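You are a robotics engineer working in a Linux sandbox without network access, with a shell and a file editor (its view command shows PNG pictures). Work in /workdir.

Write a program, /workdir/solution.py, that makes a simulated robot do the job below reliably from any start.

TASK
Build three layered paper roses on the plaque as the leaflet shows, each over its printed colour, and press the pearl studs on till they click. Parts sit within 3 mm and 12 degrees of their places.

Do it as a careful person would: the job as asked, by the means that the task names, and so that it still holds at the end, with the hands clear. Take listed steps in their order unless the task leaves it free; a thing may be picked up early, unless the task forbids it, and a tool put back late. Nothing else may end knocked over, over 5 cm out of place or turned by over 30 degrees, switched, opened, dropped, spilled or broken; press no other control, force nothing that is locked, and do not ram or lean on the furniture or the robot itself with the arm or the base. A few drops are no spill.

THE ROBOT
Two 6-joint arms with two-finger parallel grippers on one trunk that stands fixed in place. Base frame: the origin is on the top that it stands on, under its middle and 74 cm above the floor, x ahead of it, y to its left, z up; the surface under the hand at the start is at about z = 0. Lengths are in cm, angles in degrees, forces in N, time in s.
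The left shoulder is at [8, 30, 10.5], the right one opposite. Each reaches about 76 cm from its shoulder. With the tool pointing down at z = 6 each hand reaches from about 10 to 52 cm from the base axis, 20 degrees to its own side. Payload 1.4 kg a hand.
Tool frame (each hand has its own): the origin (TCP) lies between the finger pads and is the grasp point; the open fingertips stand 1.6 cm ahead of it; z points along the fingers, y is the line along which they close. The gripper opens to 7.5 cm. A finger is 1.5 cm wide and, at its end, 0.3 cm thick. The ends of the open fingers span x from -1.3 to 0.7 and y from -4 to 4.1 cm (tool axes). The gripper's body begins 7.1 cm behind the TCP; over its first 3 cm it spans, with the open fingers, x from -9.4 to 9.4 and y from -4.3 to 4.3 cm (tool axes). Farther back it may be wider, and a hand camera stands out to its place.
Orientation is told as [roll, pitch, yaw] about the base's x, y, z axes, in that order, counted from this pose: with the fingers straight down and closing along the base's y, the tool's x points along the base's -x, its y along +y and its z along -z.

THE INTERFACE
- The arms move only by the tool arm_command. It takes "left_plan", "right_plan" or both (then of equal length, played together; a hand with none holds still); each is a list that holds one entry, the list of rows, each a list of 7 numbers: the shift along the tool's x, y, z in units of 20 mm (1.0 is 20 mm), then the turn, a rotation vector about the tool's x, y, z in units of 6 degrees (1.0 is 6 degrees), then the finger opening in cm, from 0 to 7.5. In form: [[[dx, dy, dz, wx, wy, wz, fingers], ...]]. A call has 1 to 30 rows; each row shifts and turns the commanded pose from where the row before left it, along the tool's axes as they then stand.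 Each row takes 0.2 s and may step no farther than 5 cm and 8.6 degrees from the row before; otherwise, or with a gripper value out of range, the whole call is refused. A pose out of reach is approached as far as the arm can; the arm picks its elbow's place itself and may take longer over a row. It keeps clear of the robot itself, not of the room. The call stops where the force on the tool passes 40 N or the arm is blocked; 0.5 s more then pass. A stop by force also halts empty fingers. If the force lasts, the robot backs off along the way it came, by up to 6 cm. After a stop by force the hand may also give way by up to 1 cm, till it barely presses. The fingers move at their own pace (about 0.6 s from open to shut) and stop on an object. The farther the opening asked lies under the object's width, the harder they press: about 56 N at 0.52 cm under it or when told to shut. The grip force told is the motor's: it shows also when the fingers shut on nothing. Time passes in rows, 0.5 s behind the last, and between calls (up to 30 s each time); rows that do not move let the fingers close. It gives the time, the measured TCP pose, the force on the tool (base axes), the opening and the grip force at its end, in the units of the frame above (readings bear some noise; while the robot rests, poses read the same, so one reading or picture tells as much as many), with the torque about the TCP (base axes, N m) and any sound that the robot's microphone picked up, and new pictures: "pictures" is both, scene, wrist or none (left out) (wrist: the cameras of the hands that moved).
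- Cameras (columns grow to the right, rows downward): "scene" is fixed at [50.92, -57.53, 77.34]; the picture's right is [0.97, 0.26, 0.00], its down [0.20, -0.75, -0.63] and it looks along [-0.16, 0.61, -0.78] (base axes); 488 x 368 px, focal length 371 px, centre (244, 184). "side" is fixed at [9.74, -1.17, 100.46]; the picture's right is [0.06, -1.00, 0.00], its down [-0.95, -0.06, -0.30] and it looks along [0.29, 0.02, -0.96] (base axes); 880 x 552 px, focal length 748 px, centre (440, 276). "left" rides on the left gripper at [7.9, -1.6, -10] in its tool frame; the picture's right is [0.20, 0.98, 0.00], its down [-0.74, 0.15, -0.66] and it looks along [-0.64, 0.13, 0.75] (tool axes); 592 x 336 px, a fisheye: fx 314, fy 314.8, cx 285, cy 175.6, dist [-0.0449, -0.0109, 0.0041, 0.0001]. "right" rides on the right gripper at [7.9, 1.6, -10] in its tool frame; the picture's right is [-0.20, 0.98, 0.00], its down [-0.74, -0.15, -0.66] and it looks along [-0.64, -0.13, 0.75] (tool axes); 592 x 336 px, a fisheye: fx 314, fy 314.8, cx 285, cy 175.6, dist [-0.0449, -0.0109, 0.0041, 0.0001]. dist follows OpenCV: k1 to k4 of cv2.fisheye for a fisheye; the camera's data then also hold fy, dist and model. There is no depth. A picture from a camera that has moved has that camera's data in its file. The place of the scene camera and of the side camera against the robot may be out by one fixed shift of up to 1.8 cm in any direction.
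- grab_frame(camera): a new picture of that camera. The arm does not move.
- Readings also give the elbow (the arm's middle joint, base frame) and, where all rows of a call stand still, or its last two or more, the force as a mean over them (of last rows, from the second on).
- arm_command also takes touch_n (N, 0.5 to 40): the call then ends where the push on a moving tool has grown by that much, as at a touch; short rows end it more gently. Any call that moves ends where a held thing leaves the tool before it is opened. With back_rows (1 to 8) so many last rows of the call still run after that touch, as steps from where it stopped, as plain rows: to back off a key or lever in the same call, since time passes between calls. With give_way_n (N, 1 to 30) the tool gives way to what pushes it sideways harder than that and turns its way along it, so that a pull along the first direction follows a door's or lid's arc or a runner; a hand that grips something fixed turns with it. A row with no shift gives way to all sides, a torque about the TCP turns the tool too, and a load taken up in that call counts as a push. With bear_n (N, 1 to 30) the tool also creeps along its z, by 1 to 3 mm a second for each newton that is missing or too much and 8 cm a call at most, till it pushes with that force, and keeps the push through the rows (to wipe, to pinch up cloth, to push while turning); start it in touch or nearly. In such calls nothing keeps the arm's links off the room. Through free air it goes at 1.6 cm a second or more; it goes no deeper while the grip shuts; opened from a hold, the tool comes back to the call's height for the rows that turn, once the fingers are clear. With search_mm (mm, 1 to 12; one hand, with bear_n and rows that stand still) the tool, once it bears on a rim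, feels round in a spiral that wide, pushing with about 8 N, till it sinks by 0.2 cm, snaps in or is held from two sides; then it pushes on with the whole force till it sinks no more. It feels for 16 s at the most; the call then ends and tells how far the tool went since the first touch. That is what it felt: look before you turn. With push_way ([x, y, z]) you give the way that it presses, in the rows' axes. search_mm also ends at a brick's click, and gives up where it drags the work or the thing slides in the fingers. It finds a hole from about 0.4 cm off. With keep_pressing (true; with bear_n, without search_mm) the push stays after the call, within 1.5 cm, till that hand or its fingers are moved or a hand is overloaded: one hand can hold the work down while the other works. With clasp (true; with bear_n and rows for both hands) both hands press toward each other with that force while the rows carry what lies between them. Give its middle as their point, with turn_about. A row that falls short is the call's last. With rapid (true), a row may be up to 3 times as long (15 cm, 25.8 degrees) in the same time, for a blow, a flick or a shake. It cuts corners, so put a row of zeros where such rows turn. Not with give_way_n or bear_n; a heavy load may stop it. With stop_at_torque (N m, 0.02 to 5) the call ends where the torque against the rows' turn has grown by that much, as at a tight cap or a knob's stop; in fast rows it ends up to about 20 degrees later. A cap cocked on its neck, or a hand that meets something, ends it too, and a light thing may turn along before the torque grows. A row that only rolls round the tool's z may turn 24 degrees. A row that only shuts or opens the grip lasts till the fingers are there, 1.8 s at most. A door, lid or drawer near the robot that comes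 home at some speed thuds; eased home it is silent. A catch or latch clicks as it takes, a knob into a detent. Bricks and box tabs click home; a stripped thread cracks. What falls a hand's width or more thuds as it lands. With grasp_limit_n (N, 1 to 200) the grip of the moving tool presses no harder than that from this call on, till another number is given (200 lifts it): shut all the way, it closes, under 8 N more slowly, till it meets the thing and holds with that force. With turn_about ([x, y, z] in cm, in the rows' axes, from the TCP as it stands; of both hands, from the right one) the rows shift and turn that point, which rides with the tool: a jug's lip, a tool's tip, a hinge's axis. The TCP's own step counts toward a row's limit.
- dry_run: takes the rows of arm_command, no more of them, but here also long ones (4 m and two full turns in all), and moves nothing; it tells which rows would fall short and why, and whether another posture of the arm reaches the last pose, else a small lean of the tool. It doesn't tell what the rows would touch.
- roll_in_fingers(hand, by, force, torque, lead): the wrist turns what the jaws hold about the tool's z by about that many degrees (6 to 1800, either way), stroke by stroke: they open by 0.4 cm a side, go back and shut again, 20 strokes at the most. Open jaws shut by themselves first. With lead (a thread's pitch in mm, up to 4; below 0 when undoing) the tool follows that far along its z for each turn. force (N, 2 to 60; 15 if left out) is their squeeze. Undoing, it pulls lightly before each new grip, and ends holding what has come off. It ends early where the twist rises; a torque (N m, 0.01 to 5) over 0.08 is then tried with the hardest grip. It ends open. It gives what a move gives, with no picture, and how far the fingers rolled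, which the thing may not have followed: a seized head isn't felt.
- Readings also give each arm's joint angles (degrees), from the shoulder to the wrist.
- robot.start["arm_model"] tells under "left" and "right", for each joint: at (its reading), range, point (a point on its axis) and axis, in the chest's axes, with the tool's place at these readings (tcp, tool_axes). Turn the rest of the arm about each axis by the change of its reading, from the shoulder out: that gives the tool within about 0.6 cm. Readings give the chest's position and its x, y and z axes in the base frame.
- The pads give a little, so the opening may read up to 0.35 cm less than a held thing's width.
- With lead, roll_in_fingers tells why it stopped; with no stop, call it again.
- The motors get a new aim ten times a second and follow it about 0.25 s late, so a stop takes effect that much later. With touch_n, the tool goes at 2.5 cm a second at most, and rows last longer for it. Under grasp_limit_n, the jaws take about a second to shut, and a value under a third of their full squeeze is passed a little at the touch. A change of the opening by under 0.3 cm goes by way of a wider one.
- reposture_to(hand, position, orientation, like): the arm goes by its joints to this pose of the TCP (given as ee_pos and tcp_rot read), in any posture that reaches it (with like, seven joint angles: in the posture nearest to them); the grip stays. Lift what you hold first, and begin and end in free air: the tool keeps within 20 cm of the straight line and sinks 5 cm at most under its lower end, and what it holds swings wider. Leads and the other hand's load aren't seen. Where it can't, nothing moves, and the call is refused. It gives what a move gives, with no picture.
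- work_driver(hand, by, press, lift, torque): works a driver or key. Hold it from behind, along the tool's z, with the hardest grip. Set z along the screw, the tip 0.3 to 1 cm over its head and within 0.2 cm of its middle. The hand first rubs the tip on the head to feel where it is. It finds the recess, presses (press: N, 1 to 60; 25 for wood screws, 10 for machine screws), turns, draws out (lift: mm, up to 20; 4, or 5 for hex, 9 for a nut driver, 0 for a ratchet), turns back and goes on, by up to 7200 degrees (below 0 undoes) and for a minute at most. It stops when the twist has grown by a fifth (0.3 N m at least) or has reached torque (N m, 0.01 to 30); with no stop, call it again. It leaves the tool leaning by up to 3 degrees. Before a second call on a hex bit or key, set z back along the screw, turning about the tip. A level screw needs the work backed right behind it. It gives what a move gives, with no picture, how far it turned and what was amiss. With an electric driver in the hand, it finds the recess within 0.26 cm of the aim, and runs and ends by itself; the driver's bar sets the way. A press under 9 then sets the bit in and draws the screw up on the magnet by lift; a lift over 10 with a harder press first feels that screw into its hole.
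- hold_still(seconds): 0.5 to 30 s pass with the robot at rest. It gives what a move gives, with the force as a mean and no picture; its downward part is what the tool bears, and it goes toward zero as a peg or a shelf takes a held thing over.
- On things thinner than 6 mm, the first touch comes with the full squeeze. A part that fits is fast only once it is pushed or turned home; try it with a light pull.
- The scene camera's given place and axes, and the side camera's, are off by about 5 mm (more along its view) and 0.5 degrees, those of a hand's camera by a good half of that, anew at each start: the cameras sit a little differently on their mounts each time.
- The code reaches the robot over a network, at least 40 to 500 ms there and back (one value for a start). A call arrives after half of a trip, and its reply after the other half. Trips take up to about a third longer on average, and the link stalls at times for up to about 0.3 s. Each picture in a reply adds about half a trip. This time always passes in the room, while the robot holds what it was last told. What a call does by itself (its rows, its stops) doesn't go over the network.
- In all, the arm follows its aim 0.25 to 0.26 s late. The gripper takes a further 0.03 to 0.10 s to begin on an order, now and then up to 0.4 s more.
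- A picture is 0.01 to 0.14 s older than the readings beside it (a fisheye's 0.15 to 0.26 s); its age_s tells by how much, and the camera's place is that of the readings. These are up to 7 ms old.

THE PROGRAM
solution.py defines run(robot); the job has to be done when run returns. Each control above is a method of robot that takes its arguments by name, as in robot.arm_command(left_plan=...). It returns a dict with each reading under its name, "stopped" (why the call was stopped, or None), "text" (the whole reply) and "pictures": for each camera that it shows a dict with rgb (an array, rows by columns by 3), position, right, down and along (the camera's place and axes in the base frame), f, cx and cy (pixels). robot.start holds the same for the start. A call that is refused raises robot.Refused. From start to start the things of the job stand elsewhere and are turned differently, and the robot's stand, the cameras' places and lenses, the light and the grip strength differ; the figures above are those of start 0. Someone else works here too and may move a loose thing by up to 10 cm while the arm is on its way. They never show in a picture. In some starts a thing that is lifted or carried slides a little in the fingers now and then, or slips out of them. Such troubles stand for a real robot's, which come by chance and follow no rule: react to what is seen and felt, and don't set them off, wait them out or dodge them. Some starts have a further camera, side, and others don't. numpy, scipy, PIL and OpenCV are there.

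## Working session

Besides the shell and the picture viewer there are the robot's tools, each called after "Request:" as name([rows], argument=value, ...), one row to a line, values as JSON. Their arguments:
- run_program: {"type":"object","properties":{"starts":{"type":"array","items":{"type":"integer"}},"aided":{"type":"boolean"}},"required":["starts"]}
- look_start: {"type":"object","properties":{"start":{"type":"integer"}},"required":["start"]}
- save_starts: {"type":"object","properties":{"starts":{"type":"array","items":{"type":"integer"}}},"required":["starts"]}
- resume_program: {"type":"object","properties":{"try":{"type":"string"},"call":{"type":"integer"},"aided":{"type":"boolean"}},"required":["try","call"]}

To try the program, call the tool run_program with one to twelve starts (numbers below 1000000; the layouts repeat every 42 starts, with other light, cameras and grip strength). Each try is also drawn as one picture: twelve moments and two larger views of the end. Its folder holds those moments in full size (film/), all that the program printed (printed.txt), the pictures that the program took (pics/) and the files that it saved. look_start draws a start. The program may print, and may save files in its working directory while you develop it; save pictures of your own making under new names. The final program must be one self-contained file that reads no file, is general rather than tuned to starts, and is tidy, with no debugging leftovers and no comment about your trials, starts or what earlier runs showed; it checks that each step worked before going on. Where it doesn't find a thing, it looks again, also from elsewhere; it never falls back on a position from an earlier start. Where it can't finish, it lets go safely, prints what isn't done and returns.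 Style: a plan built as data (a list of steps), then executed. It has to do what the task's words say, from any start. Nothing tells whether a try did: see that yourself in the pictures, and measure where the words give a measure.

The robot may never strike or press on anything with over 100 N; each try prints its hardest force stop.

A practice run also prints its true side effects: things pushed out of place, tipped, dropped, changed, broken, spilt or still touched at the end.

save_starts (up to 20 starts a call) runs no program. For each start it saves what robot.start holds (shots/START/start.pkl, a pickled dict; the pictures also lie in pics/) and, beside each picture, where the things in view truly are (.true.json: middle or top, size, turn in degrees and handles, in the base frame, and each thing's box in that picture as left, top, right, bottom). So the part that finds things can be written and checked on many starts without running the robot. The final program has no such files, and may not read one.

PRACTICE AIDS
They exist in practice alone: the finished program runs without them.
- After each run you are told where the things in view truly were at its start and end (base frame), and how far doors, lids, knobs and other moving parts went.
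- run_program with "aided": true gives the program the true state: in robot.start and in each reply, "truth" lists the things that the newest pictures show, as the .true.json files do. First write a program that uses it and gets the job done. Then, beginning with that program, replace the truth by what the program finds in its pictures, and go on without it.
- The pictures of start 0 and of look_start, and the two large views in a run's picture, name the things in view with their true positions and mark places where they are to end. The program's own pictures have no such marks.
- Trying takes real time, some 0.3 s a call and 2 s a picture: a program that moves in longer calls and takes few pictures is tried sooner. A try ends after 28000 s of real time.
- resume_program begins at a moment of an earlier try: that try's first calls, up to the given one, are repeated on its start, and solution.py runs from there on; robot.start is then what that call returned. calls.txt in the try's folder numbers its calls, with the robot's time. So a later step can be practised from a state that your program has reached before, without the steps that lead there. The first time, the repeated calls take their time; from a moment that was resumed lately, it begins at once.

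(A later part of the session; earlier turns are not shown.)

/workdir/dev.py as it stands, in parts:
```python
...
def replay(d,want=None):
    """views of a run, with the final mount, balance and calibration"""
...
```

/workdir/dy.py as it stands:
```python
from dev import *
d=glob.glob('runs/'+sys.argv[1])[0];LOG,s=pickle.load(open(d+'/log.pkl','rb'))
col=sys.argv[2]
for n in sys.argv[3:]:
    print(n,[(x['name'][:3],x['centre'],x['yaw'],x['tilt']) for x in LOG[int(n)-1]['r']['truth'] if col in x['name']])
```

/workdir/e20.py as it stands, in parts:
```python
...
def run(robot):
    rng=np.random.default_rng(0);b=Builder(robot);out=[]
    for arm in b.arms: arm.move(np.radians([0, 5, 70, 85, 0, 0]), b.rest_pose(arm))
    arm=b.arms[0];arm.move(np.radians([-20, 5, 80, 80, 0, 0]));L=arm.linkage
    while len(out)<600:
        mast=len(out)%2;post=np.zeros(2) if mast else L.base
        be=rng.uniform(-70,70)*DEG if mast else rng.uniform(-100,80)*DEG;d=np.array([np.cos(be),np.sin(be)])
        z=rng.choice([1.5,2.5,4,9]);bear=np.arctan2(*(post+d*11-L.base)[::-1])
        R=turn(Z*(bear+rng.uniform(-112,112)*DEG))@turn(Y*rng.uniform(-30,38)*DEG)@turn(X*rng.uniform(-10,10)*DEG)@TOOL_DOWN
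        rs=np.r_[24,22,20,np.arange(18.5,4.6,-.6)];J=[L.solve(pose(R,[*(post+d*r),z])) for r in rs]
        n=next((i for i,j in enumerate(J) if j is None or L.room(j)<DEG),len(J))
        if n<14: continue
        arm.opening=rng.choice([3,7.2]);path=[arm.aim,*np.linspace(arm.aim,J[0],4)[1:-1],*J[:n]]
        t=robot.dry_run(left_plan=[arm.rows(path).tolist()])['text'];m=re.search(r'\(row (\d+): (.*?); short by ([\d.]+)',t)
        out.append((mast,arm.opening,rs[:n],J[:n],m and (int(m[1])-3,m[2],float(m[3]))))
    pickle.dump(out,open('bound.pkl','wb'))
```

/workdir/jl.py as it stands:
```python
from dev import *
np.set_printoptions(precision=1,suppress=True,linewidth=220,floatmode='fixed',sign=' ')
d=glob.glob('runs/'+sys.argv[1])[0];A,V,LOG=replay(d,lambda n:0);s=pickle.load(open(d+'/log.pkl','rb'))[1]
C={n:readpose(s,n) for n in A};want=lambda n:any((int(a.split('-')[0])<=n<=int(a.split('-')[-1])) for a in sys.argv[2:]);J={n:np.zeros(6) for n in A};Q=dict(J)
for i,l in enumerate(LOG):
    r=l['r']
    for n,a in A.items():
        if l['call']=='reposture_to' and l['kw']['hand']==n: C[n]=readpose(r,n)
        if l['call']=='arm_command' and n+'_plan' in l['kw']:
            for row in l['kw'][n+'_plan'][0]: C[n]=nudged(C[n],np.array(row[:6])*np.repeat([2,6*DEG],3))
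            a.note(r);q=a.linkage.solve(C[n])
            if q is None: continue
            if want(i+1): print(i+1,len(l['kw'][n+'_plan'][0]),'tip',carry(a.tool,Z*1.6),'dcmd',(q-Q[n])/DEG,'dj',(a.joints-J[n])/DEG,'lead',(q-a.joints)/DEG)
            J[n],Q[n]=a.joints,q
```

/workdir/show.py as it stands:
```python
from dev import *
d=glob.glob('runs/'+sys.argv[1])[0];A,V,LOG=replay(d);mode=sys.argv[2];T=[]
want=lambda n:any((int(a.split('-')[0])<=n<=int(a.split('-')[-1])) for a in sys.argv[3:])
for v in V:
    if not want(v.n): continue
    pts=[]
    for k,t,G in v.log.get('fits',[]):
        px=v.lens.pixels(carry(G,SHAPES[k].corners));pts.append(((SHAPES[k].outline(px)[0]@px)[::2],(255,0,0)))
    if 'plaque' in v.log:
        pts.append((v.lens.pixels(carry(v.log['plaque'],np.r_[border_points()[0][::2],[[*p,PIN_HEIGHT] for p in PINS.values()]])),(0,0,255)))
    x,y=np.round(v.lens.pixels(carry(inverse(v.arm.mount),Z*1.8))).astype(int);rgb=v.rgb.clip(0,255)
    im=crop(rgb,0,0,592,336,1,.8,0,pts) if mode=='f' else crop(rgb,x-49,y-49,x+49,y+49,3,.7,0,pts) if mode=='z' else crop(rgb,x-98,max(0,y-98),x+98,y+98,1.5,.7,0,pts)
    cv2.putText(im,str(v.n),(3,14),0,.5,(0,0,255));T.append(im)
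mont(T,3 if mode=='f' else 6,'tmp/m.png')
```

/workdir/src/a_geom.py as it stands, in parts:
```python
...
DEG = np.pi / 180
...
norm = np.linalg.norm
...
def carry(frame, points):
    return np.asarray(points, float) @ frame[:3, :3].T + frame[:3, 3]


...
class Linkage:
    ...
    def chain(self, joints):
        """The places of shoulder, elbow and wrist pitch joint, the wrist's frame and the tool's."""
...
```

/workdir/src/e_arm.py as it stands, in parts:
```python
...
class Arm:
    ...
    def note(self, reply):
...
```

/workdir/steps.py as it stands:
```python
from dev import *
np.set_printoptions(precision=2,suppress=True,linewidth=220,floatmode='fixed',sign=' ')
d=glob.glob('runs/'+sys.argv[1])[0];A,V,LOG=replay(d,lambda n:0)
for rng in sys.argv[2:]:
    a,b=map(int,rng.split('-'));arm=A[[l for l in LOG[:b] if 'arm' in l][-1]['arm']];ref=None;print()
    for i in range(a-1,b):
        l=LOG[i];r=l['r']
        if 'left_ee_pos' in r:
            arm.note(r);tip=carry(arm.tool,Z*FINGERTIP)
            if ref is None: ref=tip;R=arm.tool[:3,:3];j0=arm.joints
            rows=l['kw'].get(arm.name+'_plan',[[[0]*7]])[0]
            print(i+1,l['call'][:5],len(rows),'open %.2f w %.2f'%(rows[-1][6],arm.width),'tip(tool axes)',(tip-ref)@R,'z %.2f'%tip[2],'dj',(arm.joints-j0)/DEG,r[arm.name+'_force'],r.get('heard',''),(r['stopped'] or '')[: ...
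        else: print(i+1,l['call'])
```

```bash
cd /workdir && cat > t33.py <<'E'
from dev import *
np.set_printoptions(precision=1,suppress=True,linewidth=220,floatmode='fixed',sign=' ')
A,V,LOG=replay('runs/023_start1',lambda n:0);a=A['left']
for k in (154,176,199,227,247,249,251,253,255,257,282):
    r=LOG[k-1]['r']
    if 'left_ee_pos' not in r: continue
    a.note(r);T=a.tool;pl=a.linkage.chain(a.joints)[0];B=carry(T,HAND_BALLS[:,:3]);line=np.linspace(pl[0],pl[1],30);d=norm(B[:,None]-line,axis=2).min(1)-HAND_BALLS[:,3]
    print(k,len(LOG[k-1]['kw']['left_plan'][0]),a.joints/DEG,'tip',carry(T,Z*1.6),'true-read',T[:3,3]-a.read[:3,3],'to upper arm %.1f ball %d'%(d.min(),d.argmin()),'w',a.width,r['left_force'],r['left_wrist_torque'],(r['stopped'] or '')[:50])
E
python3 t33.py; python3 dy.py 023_start1 leaf 246 254 255 256 257 258 259 | cut -c1-70; rm -f tmp/m.png; python3 show.py 023_start1 f 200-260; python3 steps.py 023_start1 88-97 | cut -c1-190; grep "^#8[0-9]\|^#9[0-9]" runs/023_start1/trace.txt | cut -c1-150
```

```text
154 18 [ 41.0  -6.5 131.5  79.8 -15.5  25.3] tip [ 16.5  30.6   6.9] true-read [-0.4 -0.1 -0.1] to upper arm 4.8 ball 10 w 6.02 [-3.3, -2.1, -0.9] [-0.05, 0.04, 0.0] stopped in row 17 (left hand): the arm was blocked
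176 5 [ 47.8  -8.6 133.6  80.4 -16.0  25.7] tip [ 15.6  30.7   7.0] true-read [-0.4 -0.2 -0.1] to upper arm 4.4 ball 10 w 6.02 [3.8, 2.0, 1.2] [0.12, -0.04, -0.1] 
199 5 [ 38.4  -2.6 130.7  81.5 -12.9  18.7] tip [ 15.1  30.6   6.9] true-read [-0.4 -0.0 -0.1] to upper arm 3.3 ball 10 w 7.42 [-3.4, -2.6, -1.7] [0.02, -0.06, 0.1] 
227 16 [ 40.6  -3.9 130.4  82.2 -12.5  20.9] tip [ 15.1  30.9   7.2] true-read [-0.4 -0.1 -0.1] to upper arm 3.7 ball 10 w 7.42 [2.2, 4.0, 0.2] [-0.04, 0.07, -0.15] 
247 5 [ 41.6   3.8 138.2  68.3 -13.4  19.1] tip [ 14.9  30.6   1.9] true-read [-0.4 -0.2 -0.0] to upper arm 2.6 ball 10 w 7.42 [1.6, -0.7, 3.1] [0.03, 0.17, 0.01] 
249 4 [ 41.8   5.1 139.3  65.7 -13.2  19.0] tip [ 14.9  30.6   1.0] true-read [-0.4 -0.2 -0.0] to upper arm 2.5 ball 10 w 7.42 [0.9, -0.9, 3.6] [-0.07, -0.01, 0.05] 
251 4 [ 41.7   5.6 139.3  65.7 -13.5  19.1] tip [ 14.8  30.5   0.9] true-read [-0.4 -0.2 -0.0] to upper arm 2.6 ball 10 w 7.42 [-0.9, 1.3, 8.3] [-0.03, -0.29, 0.0] 
253 4 [ 41.6   5.9 139.3  65.4 -13.6  19.1] tip [ 14.9  30.5   0.8] true-read [-0.4 -0.2 -0.0] to upper arm 2.6 ball 10 w 7.42 [0.5, 2.9, 11.6] [-0.1, -0.23, 0.02] 
255 4 [ 41.8   6.2 139.4  65.2 -13.9  19.0] tip [ 14.9  30.4   0.8] true-read [-0.4 -0.2 -0.0] to upper arm 2.6 ball 10 w 7.42 [1.2, 2.9, 14.0] [-0.1, -0.32, 0.08] 
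257 8 [ 41.8   6.2 139.4  66.2 -14.5  19.2] tip [ 14.9  30.1   1.1] true-read [-0.4 -0.2 -0.0] to upper arm 2.6 ball 10 w 0.38 [0.3, 0.4, 2.6] [0.01, 0.04, 0.04] 
282 6 [ 42.5  -8.9 133.2  81.6 -14.6  22.3] tip [ 15.0  30.1   7.3] true-read [-0.4 -0.1 -0.1] to upper arm 3.6 ball 10 w 6.02 [-2.8, -0.7, -0.6] [-0.01, 0.05, 0.02] stopped in row 3 (left hand): the arm was blocked 
246 [('pap', [15.4, 31.1, 0.4], 124.0, 0), ('pap', [13.4, 4.4, 2.0], 5
254 [('pap', [15.4, 31.1, 0.4], 124.0, 0), ('pap', [13.4, 4.4, 2.0], 5
255 [('pap', [15.4, 31.1, 0.4], 124.0, 0), ('pap', [13.4, 4.4, 2.0], 5
256 [('pap', [15.4, 31.1, 0.4], 124.0, 0), ('pap', [13.4, 4.4, 2.0], 5
257 [('pap', [13.6, 30.5, 0.4], 62.0, 0), ('pap', [13.4, 4.4, 2.0], 5.
258 [('pap', [13.6, 30.5, 0.4], 62.0, 0), ('pap', [13.4, 4.4, 2.0], 5.
259 [('pap', [12.9, 31.3, 0.4], 40.0, 0), ('pap', [13.4, 4.4, 2.0], 5.

88 arm_c 3 open 0.00 w 1.41 tip(tool axes) [ 0.00  0.00  0.00] z 3.80 dj [ 0.00  0.00  0.00  0.00  0.00  0.00] [0.4, -2.8, -1.0]  
89 grab_frame
90 arm_c 3 open 0.00 w 1.41 tip(tool axes) [-0.00  0.14  0.22] z 3.57 dj [-0.04  0.48  0.03 -0.41 -0.00  0.03] [-0.5, 0.8, 2.8]  
91 grab_frame
92 arm_c 3 open 0.00 w 1.41 tip(tool axes) [-0.06  0.07  0.21] z 3.59 dj [-0.17  0.31  0.17 -0.38 -0.00  0.06] [-1.0, 0.2, 1.8]  
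93 arm_c 4 open 2.01 w 2.02 tip(tool axes) [-0.06  0.08  0.22] z 3.58 dj [-0.17  0.34  0.16 -0.41 -0.00  0.06] [0.1, 0.1, 1.0]  
94 arm_c 4 open 2.01 w 2.02 tip(tool axes) [-0.09  0.11 -0.93] z 4.71 dj [-0.05 -2.14 -0.03  0.09 -0.03 -0.00] [0.9, -2.6, 0.3]  
95 arm_c 5 open 2.01 w 2.02 tip(tool axes) [-0.09 -0.23 -3.66] z 7.46 dj [ 0.32 -3.42 -5.08  6.45 -0.02 -0.28] [-0.9, 0.7, -3.5]  
96 grab_frame
97 dry_run
#82   over [-81   0 115  65  -7 -91]
#83     held [-0.11  0.04  1.70] lean 2 z 5.25 0.91 1.41
#83       tip [ 0.13  0.13 -1.27] sd [ 0.01  0.01  0.01] true [-0.16 -0.09  1.35] [0.0, 1.6, 0.3]
#86     held [-0.13  0.01  1.68] lean 3 z 4.56 0.95 1.41
#86       tip [-0.03  0.12 -0.58] sd [ 0.01  0.01  0.01] true [-0.08 -0.21  0.55] [0.5, 2.3, 0.7]
#89     held [-0.13  0.01  1.68] lean 5 z 3.72 0.87 1.41
#89       tip [-0.01 -0.04  0.32] sd [ 0.01  0.01  0.01] true [-0.04 -0.01 -0.35] [0.4, -2.8, -1.0]
#91     held [-0.13  0.01  1.68] lean 5 z 3.49 0.9 1.41
#91       tip [-0.02  0.02  0.46] sd [ 0.01  0.01  0.01] true [-0.06 -0.11 -0.45] [-0.5, 0.8, 2.8]
#96     rim 0.96 -8
#96   =>  None (array([-0.06, -0.11, -0.00]), 0, -8)
#96 MOUNT leaf yellow
#97   choose left cost 0.2 tilt 0 spin 43 direct 1 1.5 [ 40.48  28.01   0.40] lean 0
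#801   over [75 29 79 75  3 -2]
#802     held [ 0.05  0.04  2.26] lean 0 z 5.39 0.87 1.28
#802       tip [ 0.10 -0.04 -1.35] sd [ 0.02  0.01  0.02] true [-0.01 -0.04  1.35] [1.2, 5.3, 1.9]
#806     held [ 0.05  0.04  2.26] lean 1 z 4.66 0.92 1.28
#806       tip [-0.09 -0.19 -0.69] sd [ 0.02  0.01  0.02] true [-0.07  0.18  0.75] [-2.2, -3.8, 1.2]
#809     held [ 0.05  0.04  2.26] lean 2 z 3.95 1.0 1.28
#809       tip [-0.08 -0.05  0.04] sd [ 0.02  0.01  0.02] true [-0.00  0.10 -0.05] [-1.4, -3.0, 1.8]
#811     held [ 0.05  0.04  2.26] lean 3 z 3.58 1.0 1.28
#811       tip [-0.00  0.01  0.40] sd [ 0.02  0.01  0.01] true [-0.01 -0.04 -0.35] [-1.7, -3.8, 1.6]
#816     rim 1.00 0
#816   =>  None (array([-0.01, -0.04,  0.30]), 0, 0)
#826       arm_command ['heard: snap']
#829   pressed [-1.0, 0.8, -3.5]
#830     rim 1.00 0
#830   =>  None (array([-0.01, -0.04,  0.10]), 0, 0)
#830 MOUNT stud yellow
#831   choose right cost 0.0 tilt 0 spin 4 direct 1 1.4 [ 28.28 -42.31  -0.01] lean 0
#835   choose right cost 0.0 tilt 0 spin 4 direct 1 1.4 [ 28.27 -42.53  -0.01] lean 0
#842     held [-0.04  0.01  2.21] lean 0 z -0.08 0.84 1.25
#844     held [-0.10  0.02  2.25] lean 1 z 6.53 0.9 1.25
#847     held [-0.10  0.02  2.25] lean 0 z 6.56 0.45 1.25
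#847       tip [-1.06 -2.60 -2.56] sd [ 0.02  0.01  0.02] true [-0.91  2.50  2.75] [-4.8, -8.3, -3.2]
#850   over [ 62  28  81  75   2   1]
#851     held [-0.10  0.02  2.25] lean 1 z 5.12 0.95 1.25
#851       tip [-0.00  0.37 -1.13] sd [ 0.01  0.01  0.01] true [ 0.29 -0.33  1.25] [1.5, 5.3, 2.2]
#856     held [-0.10  0.02  2.25] lean 1 z 4.64 1.0 1.25
#856       tip [-0.13 -0.20 -0.70] sd [ 0.02  0.01  0.01] true [-0.04  0.18  0.85] [-1.7, -3.0, 2.0]
#858     held [-0.10  0.02  2.25] lean 1 z 4.66 1.0 1.25
#858       tip [-0.09 -0.22 -0.69] sd [ 0.02  0.01  0.02] true [-0.04  0.18  0.85] [-1.9, -2.2, 0.4]
#860     held [-0.10  0.02  2.25] lean 1 z 4.64 1.0 1.25
#860       tip [-0.07 -0.18 -0.68] sd [ 0.01  0.01  0.02] true [ 0.03  0.11  0.85] [-0.8, -1.5, 0.8]
#864     held [-0.10  0.02  2.25] lean 2 z 3.77 0.95 1.25
#864       tip [ 0.01  0.05  0.16] sd [ 0.01  0.01  0.01] true [ 0.09 -0.11 -0.05] [-2.2, -2.0, 1.8]
#867     held [-0.10  0.02  2.25] lean 2 z 3.53 0.8 1.25
#867       tip [-0.02 -0.02  0.40] sd [ 0.01  0.01  0.01] true [ 0.02 -0.03 -0.25] [-1.0, -1.0, 1.7]
#872     rim 1.00 0
#872   =>  None (array([-0.05,  0.04,  0.30]), 0, 0)
#884       arm_command ['heard: snap']
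#887   pressed [-1.1, 1.1, -3.2]
#888     rim 1.00 0
#888   =>  None (array([-0.05,  0.04,  0.10]), 0, 0)
#888 MOUNT stud purple
#888   !! mount the part below it is missing
```

View /workdir/tmp/m.png

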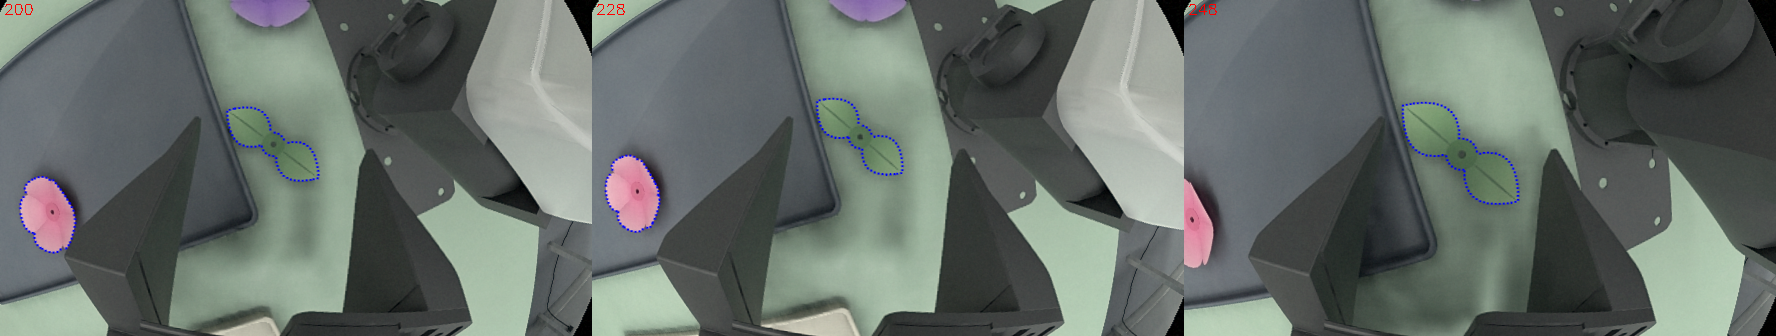

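```bash
cd /workdir && python3 jl.py 023_start3 1614-1626 | cut -c1-190; python3 jl.py 023_start19 457-468 | cut -c1-190; python3 steps.py 023_start19 462-468 | cut -c1-190;  python3 dy.py 023_start19 "medium purple" 461 464 465 466 467 468; grep -v dry_run runs/023_start36/trace.txt | grep "arm_command" | head -5 | cut -c1-200; grep -v dry_run runs/023_start12/trace.txt | grep "MOUNT medium pink" -A22 | cut -c1-130
```

```text
1615 25 tip [49.5 -6.7  7.4] dcmd [ 99.1  52.8 -42.6  -6.1  -4.6  62.7] dj [ 98.8  52.3 -44.3  -3.3  -2.8  63.1] lead [-0.1 -0.3  2.5 -1.6 -1.0  0.7]
1618 5 tip [48.3 -8.2  2.2] dcmd [-1.6  8.1 -3.3  4.3  2.1 -9.0] dj [-1.2  7.5 -2.0  2.8  0.3 -7.4] lead [-0.5  0.3  1.1 -0.1  0.9 -0.8]
1620 4 tip [49.1 -7.7  1.7] dcmd [-0.0  0.9  0.0 -4.1  0.3  1.1] dj [-0.0  0.3  0.3 -2.6  0.1  0.0] lead [-0.5  1.0  0.8 -1.6  1.1  0.2]
1621 4 tip [47.9 -8.4  0.0] dcmd [-0.0  0.7  4.0  2.0  0.3 -0.9] dj [-0.1  0.7  2.9  0.4  0.3 -0.0] lead [-0.4  1.0  1.9 -0.0  1.1 -0.6]
1622 4 tip [48.4 -8.1  0.2] dcmd [ 0.0 -3.4 -1.1 -3.1  0.2  0.8] dj [-0.1 -0.3  0.1 -1.3  0.3  0.0] lead [-0.3 -2.1  0.7 -1.8  1.0  0.2]
1623 3 tip [48.7 -7.8  0.6] dcmd [ 0.0 -0.3 -0.3 -0.4  0.2  0.0] dj [-0.0  0.0 -1.1  0.1  0.3  0.0] lead [-0.3 -2.4  1.5 -2.3  0.9  0.3]
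1624 3 tip [48.7 -7.8  0.6] dcmd [ 0.0 -0.1 -0.0  0.8  0.0 -0.2] dj [ 0.0 -0.1 -0.0 -0.1  0.0 -0.0] lead [-0.3 -2.5  1.5 -1.5  0.9  0.1]
1625 3 tip [48.3 -8.1  0.1] dcmd [ 0.1  1.0  1.8  0.3 -1.2 -0.1] dj [ 0.0  0.3  0.9  0.3 -0.2 -0.0] lead [-0.2 -1.7  2.4 -1.5 -0.1  0.1]
1626 8 tip [48.4 -8.1  0.0] dcmd [ 0.0  0.0  0.0  0.0  0.0  0.0] dj [-0.0 -0.2  0.5 -0.5 -0.1  0.0] lead [-0.2 -1.5  1.9 -1.0  0.0  0.1]
457 28 tip [57.6 -3.3  6.7] dcmd [ 92.3  61.0 -54.8 -27.2   4.2   6.7] dj [ 92.5  58.5 -51.5 -27.0   4.4   5.8] lead [-0.5  1.4 -1.7  0.1  1.1  0.9]
460 5 tip [58.6 -3.9  1.2] dcmd [-1.1  3.4  4.8 -5.3  2.2  4.2] dj [-1.4  5.1  2.1 -4.1  2.4  4.5] lead [-0.2 -0.3  1.0 -1.1  0.8  0.6]
462 3 tip [58.4 -3.9  0.3] dcmd [ 0.0  1.3  0.0  0.2  0.6 -0.2] dj [ 0.0  0.4  1.2 -0.8  0.1 -0.0] lead [-0.2  0.6 -0.2 -0.2  1.3  0.5]
463 3 tip [58.3 -3.8  0.6] dcmd [-0.0 -3.0 -0.2  1.6  0.2 -0.1] dj [-0.0 -0.3 -0.1  0.4  0.6  0.0] lead [-0.2 -2.0 -0.3  1.0  0.9  0.4]
464 3 tip [58.7 -3.7  2.2] dcmd [-0.0 -0.1 -0.8 -0.8 -1.5  0.3] dj [-0.0 -1.0 -1.0  0.0 -0.1  0.0] lead [-0.2 -1.1 -0.1  0.2 -0.5  0.6]
465 4 tip [58.0 -4.0  0.4] dcmd [ 0.0  2.8  0.2  0.5  0.3  0.0] dj [ 0.1  1.1  1.1  0.5 -0.0  0.0] lead [-0.2  0.6 -1.1  0.2 -0.2  0.7]
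466 3 tip [59.0 -3.6  2.3] dcmd [-0.0 -1.3 -1.1 -1.4 -0.8  0.1] dj [-0.1 -1.4 -0.7 -1.4 -0.1  0.0] lead [-0.2  0.7 -1.5  0.2 -0.8  0.7]
467 3 tip [59.0 -3.5  2.5] dcmd [-0.0 -1.1  0.5 -0.2  0.8 -0.7] dj [-0.0  0.3 -0.8  0.5  0.2  0.0] lead [-0.2 -0.6 -0.2 -0.5 -0.2 -0.0]
468 8 tip [59.1 -3.5  2.5] dcmd [ 0.0  0.0  0.0  0.0  0.0  0.0] dj [-0.0 -0.2  0.3 -0.2 -0.0 -0.1] lead [-0.1 -0.5 -0.5 -0.2 -0.2  0.0]

462 arm_c 3 open 5.90 w 5.85 tip(tool axes) [ 0.00  0.00  0.00] z 0.30 dj [ 0.00  0.00  0.00  0.00  0.00  0.00] [6.6, 4.2, 3.9]  
463 arm_c 3 open 5.90 w 5.88 tip(tool axes) [-0.09  0.20 -0.30] z 0.62 dj [-0.02 -0.29 -0.13  0.43  0.62  0.02] [9.0, 5.4, -0.1]  
464 arm_c 3 open 5.90 w 5.88 tip(tool axes) [-1.21  0.02 -1.48] z 2.18 dj [-0.06 -1.34 -1.08  0.45  0.47  0.06] [-0.2, -0.1, -1.2]  
465 arm_c 4 open 5.90 w 5.85 tip(tool axes) [ 0.29  0.24 -0.22] z 0.37 dj [ 0.01 -0.21  0.05  0.96  0.45  0.08] [10.3, 5.3, 5.7]  
466 arm_c 3 open 5.90 w 5.88 tip(tool axes) [-1.52 -0.07 -1.52] z 2.35 dj [-0.04 -1.63 -0.66 -0.42  0.31  0.11] [-8.6, -3.5, -2.5]  
467 arm_c 3 open 5.90 w 5.88 tip(tool axes) [-1.62 -0.05 -1.61] z 2.48 dj [-0.08 -1.36 -1.45  0.04  0.55  0.14] [0.9, -0.2, -1.5]  
468 arm_c 8 open 0.00 w 0.00 tip(tool axes) [-1.64 -0.09 -1.64] z 2.52 dj [-0.11 -1.53 -1.18 -0.17  0.53  0.07] [3.7, 2.4, -0.3]  
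461 [('med', [58.2, -4.1, 0.8], 113.0, 0)]
464 [('med', [58.2, -4.1, 0.8], 113.0, 0)]
465 [('med', [58.2, -4.1, 0.8], 113.0, 0)]
466 [('med', [58.2, -4.1, 0.8], 113.0, 0)]
467 [('med', [58.2, -4.1, 0.8], 113.0, 0)]
468 [('med', [58.2, -4.1, 0.8], 113.0, 0)]
#273       arm_command ["stopped in row 22 (left hand): the arm was blocked (arm near the robot's body); the commanded pose is now the measured one"]
#352 MOUNT medium pink
#355   choose right cost 5.0 tilt -20 spin -19 direct 0 4.3 [ 56.58 -14.16   0.00] lean 0
#359   choose right cost 5.4 tilt -20 spin -16 direct 0 4.3 [ 58.32 -13.85   0.70] lean 1
#361   !! pick_up it isn't under the hand
#365   choose right cost 5.5 tilt 32 spin -92 direct 0 4.3 [ 58.32 -13.85   0.70] lean 1
#397   search medium pink [ 58.60 -14.41   0.63]
#460   search medium pink [ 54.99 -14.66   0.00]
#464   choose right cost 5.5 tilt 32 spin -95 direct 0 4.3 [ 56.93 -14.32   0.00] lean 0
#468   choose right cost 5.5 tilt 32 spin -92 direct 0 4.3 [ 56.98 -14.13  -0.00] lean 1
#480     held [-0.97  0.02  2.00] lean 0 z 0.19 1.0 4.26
#482     held [-0.97  0.02  2.00] lean 11 z 8.58 1.0 4.26
#486     held [-0.97  0.02  2.00] lean 5 z 5.87 1.0 4.26
#493   set down [ 14.00   6.00   0.00]
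#496   choose left cost 0.0 tilt 0 spin 4 direct 1 4.3 [ 14.00   6.00   0.00] lean 0
#500   choose left cost 0.1 tilt 0 spin 4 direct 1 4.3 [14.49  5.45 -0.02] lean 1
#507     held [-0.07  0.02  2.49] lean 1 z -0.12 0.99 4.26
#509     held [-0.07  0.02  2.49] lean 2 z 6.53 0.92 4.26
#512     held [-0.07  0.02  2.49] lean 1 z 6.22 0.9 4.26
#512       tip [-2.91 -0.15 -2.21] sd [ 0.03  0.03  0.06] true [-0.29  2.92  2.25] [6.3, -1.1, 1.1]
#517   over [-16   2 115  70   1  12]
#518     held [-0.07  0.02  2.49] lean 1 z 5.30 0.47 4.26
#518       tip [-0.01  0.08 -1.31] sd [ 0.02  0.01  0.03] true [ 0.01  0.03  1.25] [0.1, 0.0, 0.1]
#522     held [-0.07  0.02  2.49] lean 2 z 4.49 0.46 4.26
```

```bash
cd /workdir && ls && wc -l src/*.py && cat src/a_geom.py src/b_view.py
```

```text
__pycache__
a1.py
arm2.py
ba1.py
ba2.py
ba3.py
base.py
dev.py
devlog.py
dy.py
e1.py
e10.py
e11.py
e12.py
e13.py
e2.py
e20.py
e21.py
e3.py
e30.py
e4.py
e5.py
e6.py
e7.py
e8.py
e9.py
jl.py
kin1.py
kin2.py
mont.py
off.py
pics
runs
shapefit.py
shots
show.py
slides.py
solution.py
src
src_v020
start0
steps.py
sub.py
t1.py
t10.py
t11.py
t2.py
t20.py
t21.py
t22.py
t23.py
t24.py
t25.py
t26.py
t27.py
t28.py
t29.py
t3.py
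t30.py
t31.py
t32.py
t33.py
t4.py
t5.py
t6.py
t7.py
t8.py
t9.py
tmp
trace.txt
truth.py
xarm.py
yaws.py
  185 src/a_geom.py
  152 src/b_view.py
  187 src/c_parts.py
  146 src/d_plaque.py
  238 src/e_arm.py
  165 src/f_room.py
  135 src/g_spot.py
  106 src/h_grasp.py
  463 src/i_build.py
 1777 total
"""Builds three layered paper roses on the pins of a plaque and presses the pearl studs on.

Lengths are in cm and angles in radians. A pose is a 4 x 4 matrix.
"""
import copy
import itertools
from collections import namedtuple

import cv2
import numpy as np
from scipy import ndimage
from scipy.linalg import block_diag
from scipy.optimize import least_squares
from scipy.spatial.transform import Rotation

DEG = np.pi / 180
X, Y, Z = np.eye(3)
TOOL_DOWN = np.diag([-1.0, 1.0, -1.0])
norm = np.linalg.norm


# ---------------------------------------------------------------- poses and cameras

def turn(vector):
    return cv2.Rodrigues(np.asarray(vector, float))[0]


def turn_vector(rotation):
    return Rotation.from_matrix(rotation[:3, :3]).as_rotvec()


def pose(rotation=None, at=(0, 0, 0)):
    result = np.eye(4)
    if rotation is not None:
        result[:3, :3] = rotation[:3, :3]
    result[:3, 3] = at
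    return result


def inverse(frame):
    return pose(frame.T, -frame[:3, :3].T @ frame[:3, 3])


def carry(frame, points):
    return np.asarray(points, float) @ frame[:3, :3].T + frame[:3, 3]


def nudged(frame, step):
    """The frame shifted and turned along its own axes."""
    return frame @ pose(turn(step[3:6]), step[:3])


def offset(frame, other):
    """The step that nudges frame onto other."""
    between = inverse(frame) @ other
    return np.r_[between[:3, 3], turn_vector(between)]


def raised(frame, height):
    return pose(at=Z * height) @ frame


def heading(frame):
    return np.arctan2(frame[1, 0] - frame[0, 1], frame[0, 0] + frame[1, 1])


def lean(frame):
    return np.arccos(np.clip(frame[2, 2], -1, 1))


def levelled(frame, height):
    return pose(turn(Z * heading(frame)), [*frame[:2, 3], height])


def scatter(shift, tilt, spin):
    """The covariance of a step, from its usual shift (one or three values), tilt and turn."""
    return np.diag(np.r_[np.broadcast_to(shift, 3), tilt, tilt, spin] ** 2)


def wrap(angle, period=2 * np.pi):
    return (angle + period / 2) % period - period / 2


def unit(vectors):
    return vectors / np.maximum(norm(vectors, axis=-1, keepdims=True), 1e-9)


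class Lens:
    """Maps between pixels and directions in a camera's own frame."""

    def __init__(self, data):
        self.focal = np.array([data["f"], data.get("fy", data["f"])])
        self.centre = np.array([data["cx"], data["cy"]])
        self.bend = np.r_[np.asarray(data["dist"])[::-1], 1] if data.get("model") == "fisheye" else None
        self.size = np.array(data["rgb"].shape[1::-1])

    def pixels(self, points):
        points = np.asarray(points, float)
        if self.bend is None:
            scale = 1 / np.maximum(points[..., 2], 1e-6)
        else:
            radius = np.maximum(norm(points[..., :2], axis=-1), 1e-9)
            angle = np.arctan2(radius, points[..., 2])
            scale = angle * np.polyval(self.bend, angle ** 2) / radius
        return self.centre + self.focal * points[..., :2] * scale[..., None]

    def rays(self, pixels):
        flat = (np.asarray(pixels, float) - self.centre) / self.focal
        radius = norm(flat, axis=-1, keepdims=True)
        angle = np.arctan(radius)
        if self.bend is not None:
            for _ in range(8):
                angle = radius / np.polyval(self.bend, angle ** 2)
        return np.concatenate([unit(flat) * np.sin(angle), np.cos(angle)], axis=-1)


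def camera_pose(data):
    axes = Rotation.from_matrix(np.array([data["right"], data["down"], data["along"]]).T)
    return pose(axes.as_matrix(), data["position"])


# ---------------------------------------------------------------- arm geometry

class Linkage:
    """One arm's geometry. Its joints are: swing, shoulder, elbow, wrist pitch, wrist roll, spin."""

    def __init__(self, model, chest):
        used = [0, 1, 3, 4, 5, 6]
        points, axes = np.array(model["point"])[used] + chest, unit(np.array(model["axis"])[used])
        self.base = points[0, :2]
        self.side = np.sign(self.base[1])
        self.signs = np.array([-self.side, 1, 1, 1, self.side, self.side])
        self.limits = np.sort(self.from_reading(np.array(model["range"]).T), axis=0)
        joints = self.from_reading(model["at"])
        self.shoulder = np.array([norm(points[1, :2] - self.base), 0, points[1, 2]])
        self.upper, self.fore = norm(points[2] - points[1]), norm(points[3] - points[2])
        self.crook = np.arccos((points[3, 2] - points[2, 2]) / self.fore) - joints[1] - joints[2]
        wrist = points[4] + axes[4] * ((points[5] - points[4]) @ axes[4])
        self.neck = norm(wrist - points[3])
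        self.wrist = np.array(model["tool_axes"]) @ (wrist - model["tcp"] - chest)

    def from_reading(self, degrees):
        return (np.asarray(degrees)[..., [0, 1, 3, 4, 5, 6]] - [0, 0, 0, 0, 90, 0]) * self.signs * DEG

    def chain(self, joints):
        """The places of shoulder, elbow and wrist pitch joint, the wrist's frame and the tool's."""
        swing, shoulder, elbow, pitch, roll, spin = joints
        plane = pose(turn(Z * swing), [*self.base, 0])
        middle = self.shoulder + turn(Y * shoulder) @ Z * self.upper
        end = middle + turn(Y * (shoulder + elbow + self.crook)) @ Z * self.fore
        pitched = turn(Y * (shoulder + elbow + pitch - np.pi))
        wrist = plane @ pose(pitched, end - pitched @ Z * self.neck)
        tool = wrist @ pose(turn(X * roll) @ turn(Z * spin) @ TOOL_DOWN) @ pose(at=-self.wrist)
        return carry(plane, [self.shoulder, middle, end]), wrist, tool

    def tool(self, joints):
        return self.chain(joints)[2]

    def jacobian(self, joints):
        """The tool's shift and turn, in base axes, for each joint's turn."""
        places, wrist, tool = self.chain(joints)
        axes = np.array([Z, *[wrist[:3, 1]] * 3, wrist[:3, 0], -tool[:3, 2]])
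        points = np.array([[*self.base, 0], *places, wrist[:3, 3], wrist[:3, 3]])
        return np.r_[np.cross(axes, tool[:3, 3] - points).T, axes.T]

    def solve(self, tool):
        """The joints for a tool pose, limits aside, or None where the arm is too short."""
        wrist = carry(tool, self.wrist) - [*self.base, 0]
        swing = np.arctan2(wrist[1], wrist[0])
        rest = turn(-Z * swing) @ tool[:3, :3] @ TOOL_DOWN
        pitched = np.arctan2(rest[0, 2], rest[2, 2])
        roll, spin = -np.arcsin(np.clip(rest[1, 2], -1, 1)), np.arctan2(rest[1, 0], rest[1, 1])
        out = norm(wrist[:2]) + self.neck * np.sin(pitched) - self.shoulder[0]
        up = wrist[2] + self.neck * np.cos(pitched) - self.shoulder[2]
        cosine = (out ** 2 + up ** 2 - self.upper ** 2 - self.fore ** 2) / (2 * self.upper * self.fore)
        if abs(cosine) > 1:
            return None
        bent = np.arccos(cosine)
        shoulder = np.arctan2(out, up) - np.arctan2(self.fore * np.sin(bent), self.upper + self.fore * cosine)
        elbow = bent - self.crook
        return np.array([swing, shoulder, elbow, pitched + np.pi - shoulder - elbow, roll, spin])

    def room(self, joints):
        """How far the joints are from their nearest limit."""
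        return min((joints - self.limits[0]).min(), (self.limits[1] - joints).min())


# ---------------------------------------------------------------- pictures and edges

# One finger's outline in the tool frame, with y counted from its pad.
FINGER_EDGES = [((0.637, 2.375, -5.11), (0.627, 0.754, -1.2), 12),
                ((0.627, 0.754, -1.2), (0.614, 0.245, 1.69), 8),
                ((0.54, 0.14, 1.59), (0.54, 0.04, 1.59), 2),
                ((-0.636, -0.055, 1.351), (-5.474, 0.261, -3.943), 12)]
FINGER_SOLIDS = [[(0.6, 0, 1.62), (0.6, 0.27, 1.62), (-0.5, 0, 1.6), (-0.5, 0.27, 1.6),
                  (0.63, 0, -1.2), (0.63, 0.76, -1.2), (-3, 0.05, -1.2), (-3, 0.76, -1.2)],
                 [(0.63, 0, -1.2), (0.63, 0.76, -1.2), (-3, 0.05, -1.2), (0.64, 2.45, -5.1),
                  (0.7, 2.7, -6.5), (0.7, 0.2, -7.5), (0.7, 2.7, -8.5), (-8.4, 0.35, -7.2)]]
FINGERTIP = 1.6
STEP = 0.25


class View:
    """A picture with its lens, its place (frame) and the pixels that the hand leaves free."""

    def __init__(self, data):
        self.rgb = np.asarray(data["rgb"], np.float32)
        self.lens = Lens(data)
        self.frame, self.plaque = camera_pose(data), None
        self.free = cv2.erode((self.rgb.max(2) > 4).astype(np.uint8), np.ones((7, 7)),
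                              borderType=cv2.BORDER_CONSTANT, borderValue=0)

    def hide(self, points, margin=2):
        """Takes the outline of these points (camera frame) out of the free pixels."""
        hull = cv2.convexHull(np.round(self.lens.pixels(points)).astype(np.int32))
        cv2.fillConvexPoly(self.free, hull, 0)
        cv2.polylines(self.free, [hull], True, 0, 2 * margin + 1)

    def hide_fingers(self, mount, opening):
        for side in (-1, 1):
            for solid in FINGER_SOLIDS:
                self.hide(carry(inverse(mount), (solid + Y * opening / 2) * [1, side, 1]))
        rail = [(x, y, z) for x, z in ((0.7, -6.3), (0.7, -9), (-6, -9)) for y in np.linspace(-6.5, 6.5, 9)]
        self.hide(carry(inverse(mount), rail))

    def hide_arm(self, base, places):
        """Hides an arm's links, given by the places of its joints."""
        line = np.concatenate([np.linspace(*pair, 9) for pair in zip([[*base, 3], *places], places)])
        ball = 4.6 * unit(np.array(list(itertools.product((-1, 0, 1), repeat=3))))
        for middle in carry(inverse(self.frame), line):
            if middle[2] > 2 and norm(middle) > 6:
                self.hide(middle + ball)

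    def sample(self, pixels, image=None):
        image = self.rgb if image is None else image
        grid = np.asarray(pixels, np.float32)
        if not grid.size:
            return np.zeros(grid.shape[:-1] + image.shape[2:], image.dtype)
        found = cv2.remap(image, grid.reshape(len(grid), -1, 2), None, cv2.INTER_LINEAR)
        return found.reshape(grid.shape[:-1] + image.shape[2:])

    def shows(self, pixels):
        return self.sample(np.round(pixels), self.free) > 0

    def pixels(self, points):
        return self.lens.pixels(carry(inverse(self.frame), points))

    def on_level(self, pixels, height):
        rays = self.lens.rays(pixels) @ self.frame[:3, :3].T
        return self.frame[:3, 3] + rays * (height - self.frame[2, 3]) / np.minimum(rays[..., 2:], -1e-3)

    def search(self, pixels, normals, reach, strength):
        """Looks along each normal for the peak of strength(colours); gives its offset and if it is one."""
        steps = np.arange(-reach - 4, reach + 4 + STEP / 2, STEP)
        grid = pixels[:, None] + normals[:, None] * steps[:, None]
        score = strength(self.sample(grid))
        peak = (score >= np.roll(score, 1, 1)) & (score >= np.roll(score, -1, 1)) & (score > 1)
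        peak &= (np.roll(score, 1, 1) > 0) & (np.roll(score, -1, 1) > 0) & (abs(steps) <= reach) & self.shows(grid)
        best = np.clip((peak * score / (1 + (steps / reach) ** 2)).argmax(1), 1, len(steps) - 2)
        rows = np.arange(len(pixels))
        before, at, after = (score[rows, best + k] for k in (-1, 0, 1))
        fine = 0.5 * (before - after) / np.minimum(before - 2 * at + after, -1e-9)
        return steps[best] + STEP * np.clip(fine, -1, 1), peak[rows, best]


def slope(colours, blur=0.75):
    return ndimage.gaussian_filter1d(colours, blur / STEP, axis=1, order=1) / STEP


def beside(colours, pixels):
    """The colours so many pixels farther along the normal."""
    return np.roll(colours, -round(pixels / STEP), axis=1)


def robust_fit(misfit, start, scale, prior, rounds=4):
    """Gauss-Newton with outlier weights on misfit(x), none on prior(x); gives x and its information."""
    x = np.array(start, float)
    for _ in range(rounds):
        soft, firm = misfit(x), prior(x)
        both = np.r_[soft, firm]
        jacobian = np.array([(np.r_[misfit(x + d), prior(x + d)] - both) / 1e-5 for d in np.eye(len(x)) * 1e-5]).T
        weight = np.r_[1 / (scale ** 2 + soft ** 2), np.ones(len(firm))]
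        information = jacobian.T @ (jacobian * weight[:, None])
        x -= np.linalg.solve(information, jacobian.T @ (weight * both))
    return x, information


def edge_normals(lens, points, tangents):
    pixels = lens.pixels(points)
    along = unit(lens.pixels(points + 0.01 * tangents) - pixels)
    return pixels, np.c_[along[:, 1], -along[:, 0]]


def find_mount(given, views):
    """The hand camera's true pose in the tool frame, from the fingers' outline at several openings."""
    def dark_to_light(colours):
        grey = colours.mean(2)
        return slope(grey) / 6 * (beside(grey, -2) < 95)

    def outline(opening):
        points, tangents = [], []
        for side in (-1, 1):
            for start, end, count in FINGER_EDGES[:4 if opening > 3.5 else 3]:
                start, end = (np.array([start, end]) + Y * opening / 2) * [1, side, 1]
                points += list(start + np.linspace(0.12, 0.88, count)[:, None] * (end - start))
                tangents += [side * (start - end)] * count
        return np.array(points), np.array(tangents)

    def refine(step, reaches):
        for reach in reaches:
            back, matches = inverse(nudged(given, step)), []
            for view in views:
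                points, tangents = outline(view.width)
                pixels, normals = edge_normals(lens, carry(back, points), tangents @ back[:3, :3].T)
                shift, found = view.search(pixels, normals, reach, dark_to_light)
                matches.append(np.c_[points, pixels + normals * shift[:, None], normals][found])
            matches = np.concatenate(matches)

            def misfit(x):
                pixels = lens.pixels(carry(inverse(nudged(given, x)), matches[:, :3]))
                return ((pixels - matches[:, 3:5]) * matches[:, 5:]).sum(1)

            step, _ = robust_fit(misfit, step, max(0.5, reach / 5), lambda x: x / np.repeat([0.3, 0.4 * DEG], 3))
        return (abs(misfit(step)) < 0.6).sum(), step

    lens = views[0].lens
    guesses = [np.zeros(6)] + [np.r_[axis * sign * 0.6, 0, 0, 0] for axis in (X, Y, Z) for sign in (-1, 1)]
    fits = [refine(guess, (24, 12, 6, 3, 2)) for guess in guesses]
    return nudged(given, max(fits, key=lambda fit: fit[0])[1])


def white_balance(views):
    """The gains that give the green table top its usual colour."""
    colours = np.concatenate([cv2.blur(view.rgb, (5, 5))[view.free > 0][::7] for view in views])
    ratios = (colours / colours[:, 1:2].clip(1))[(colours[:, 1] > 70) & (colours.max(1) < 235)]
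    table = ratios[abs(ratios[:, 0] + ratios[:, 2] - 1.72) < 0.12]
    return (np.array([0.86, 1, 0.86]) / np.median(table, axis=0)).astype(np.float32)
```

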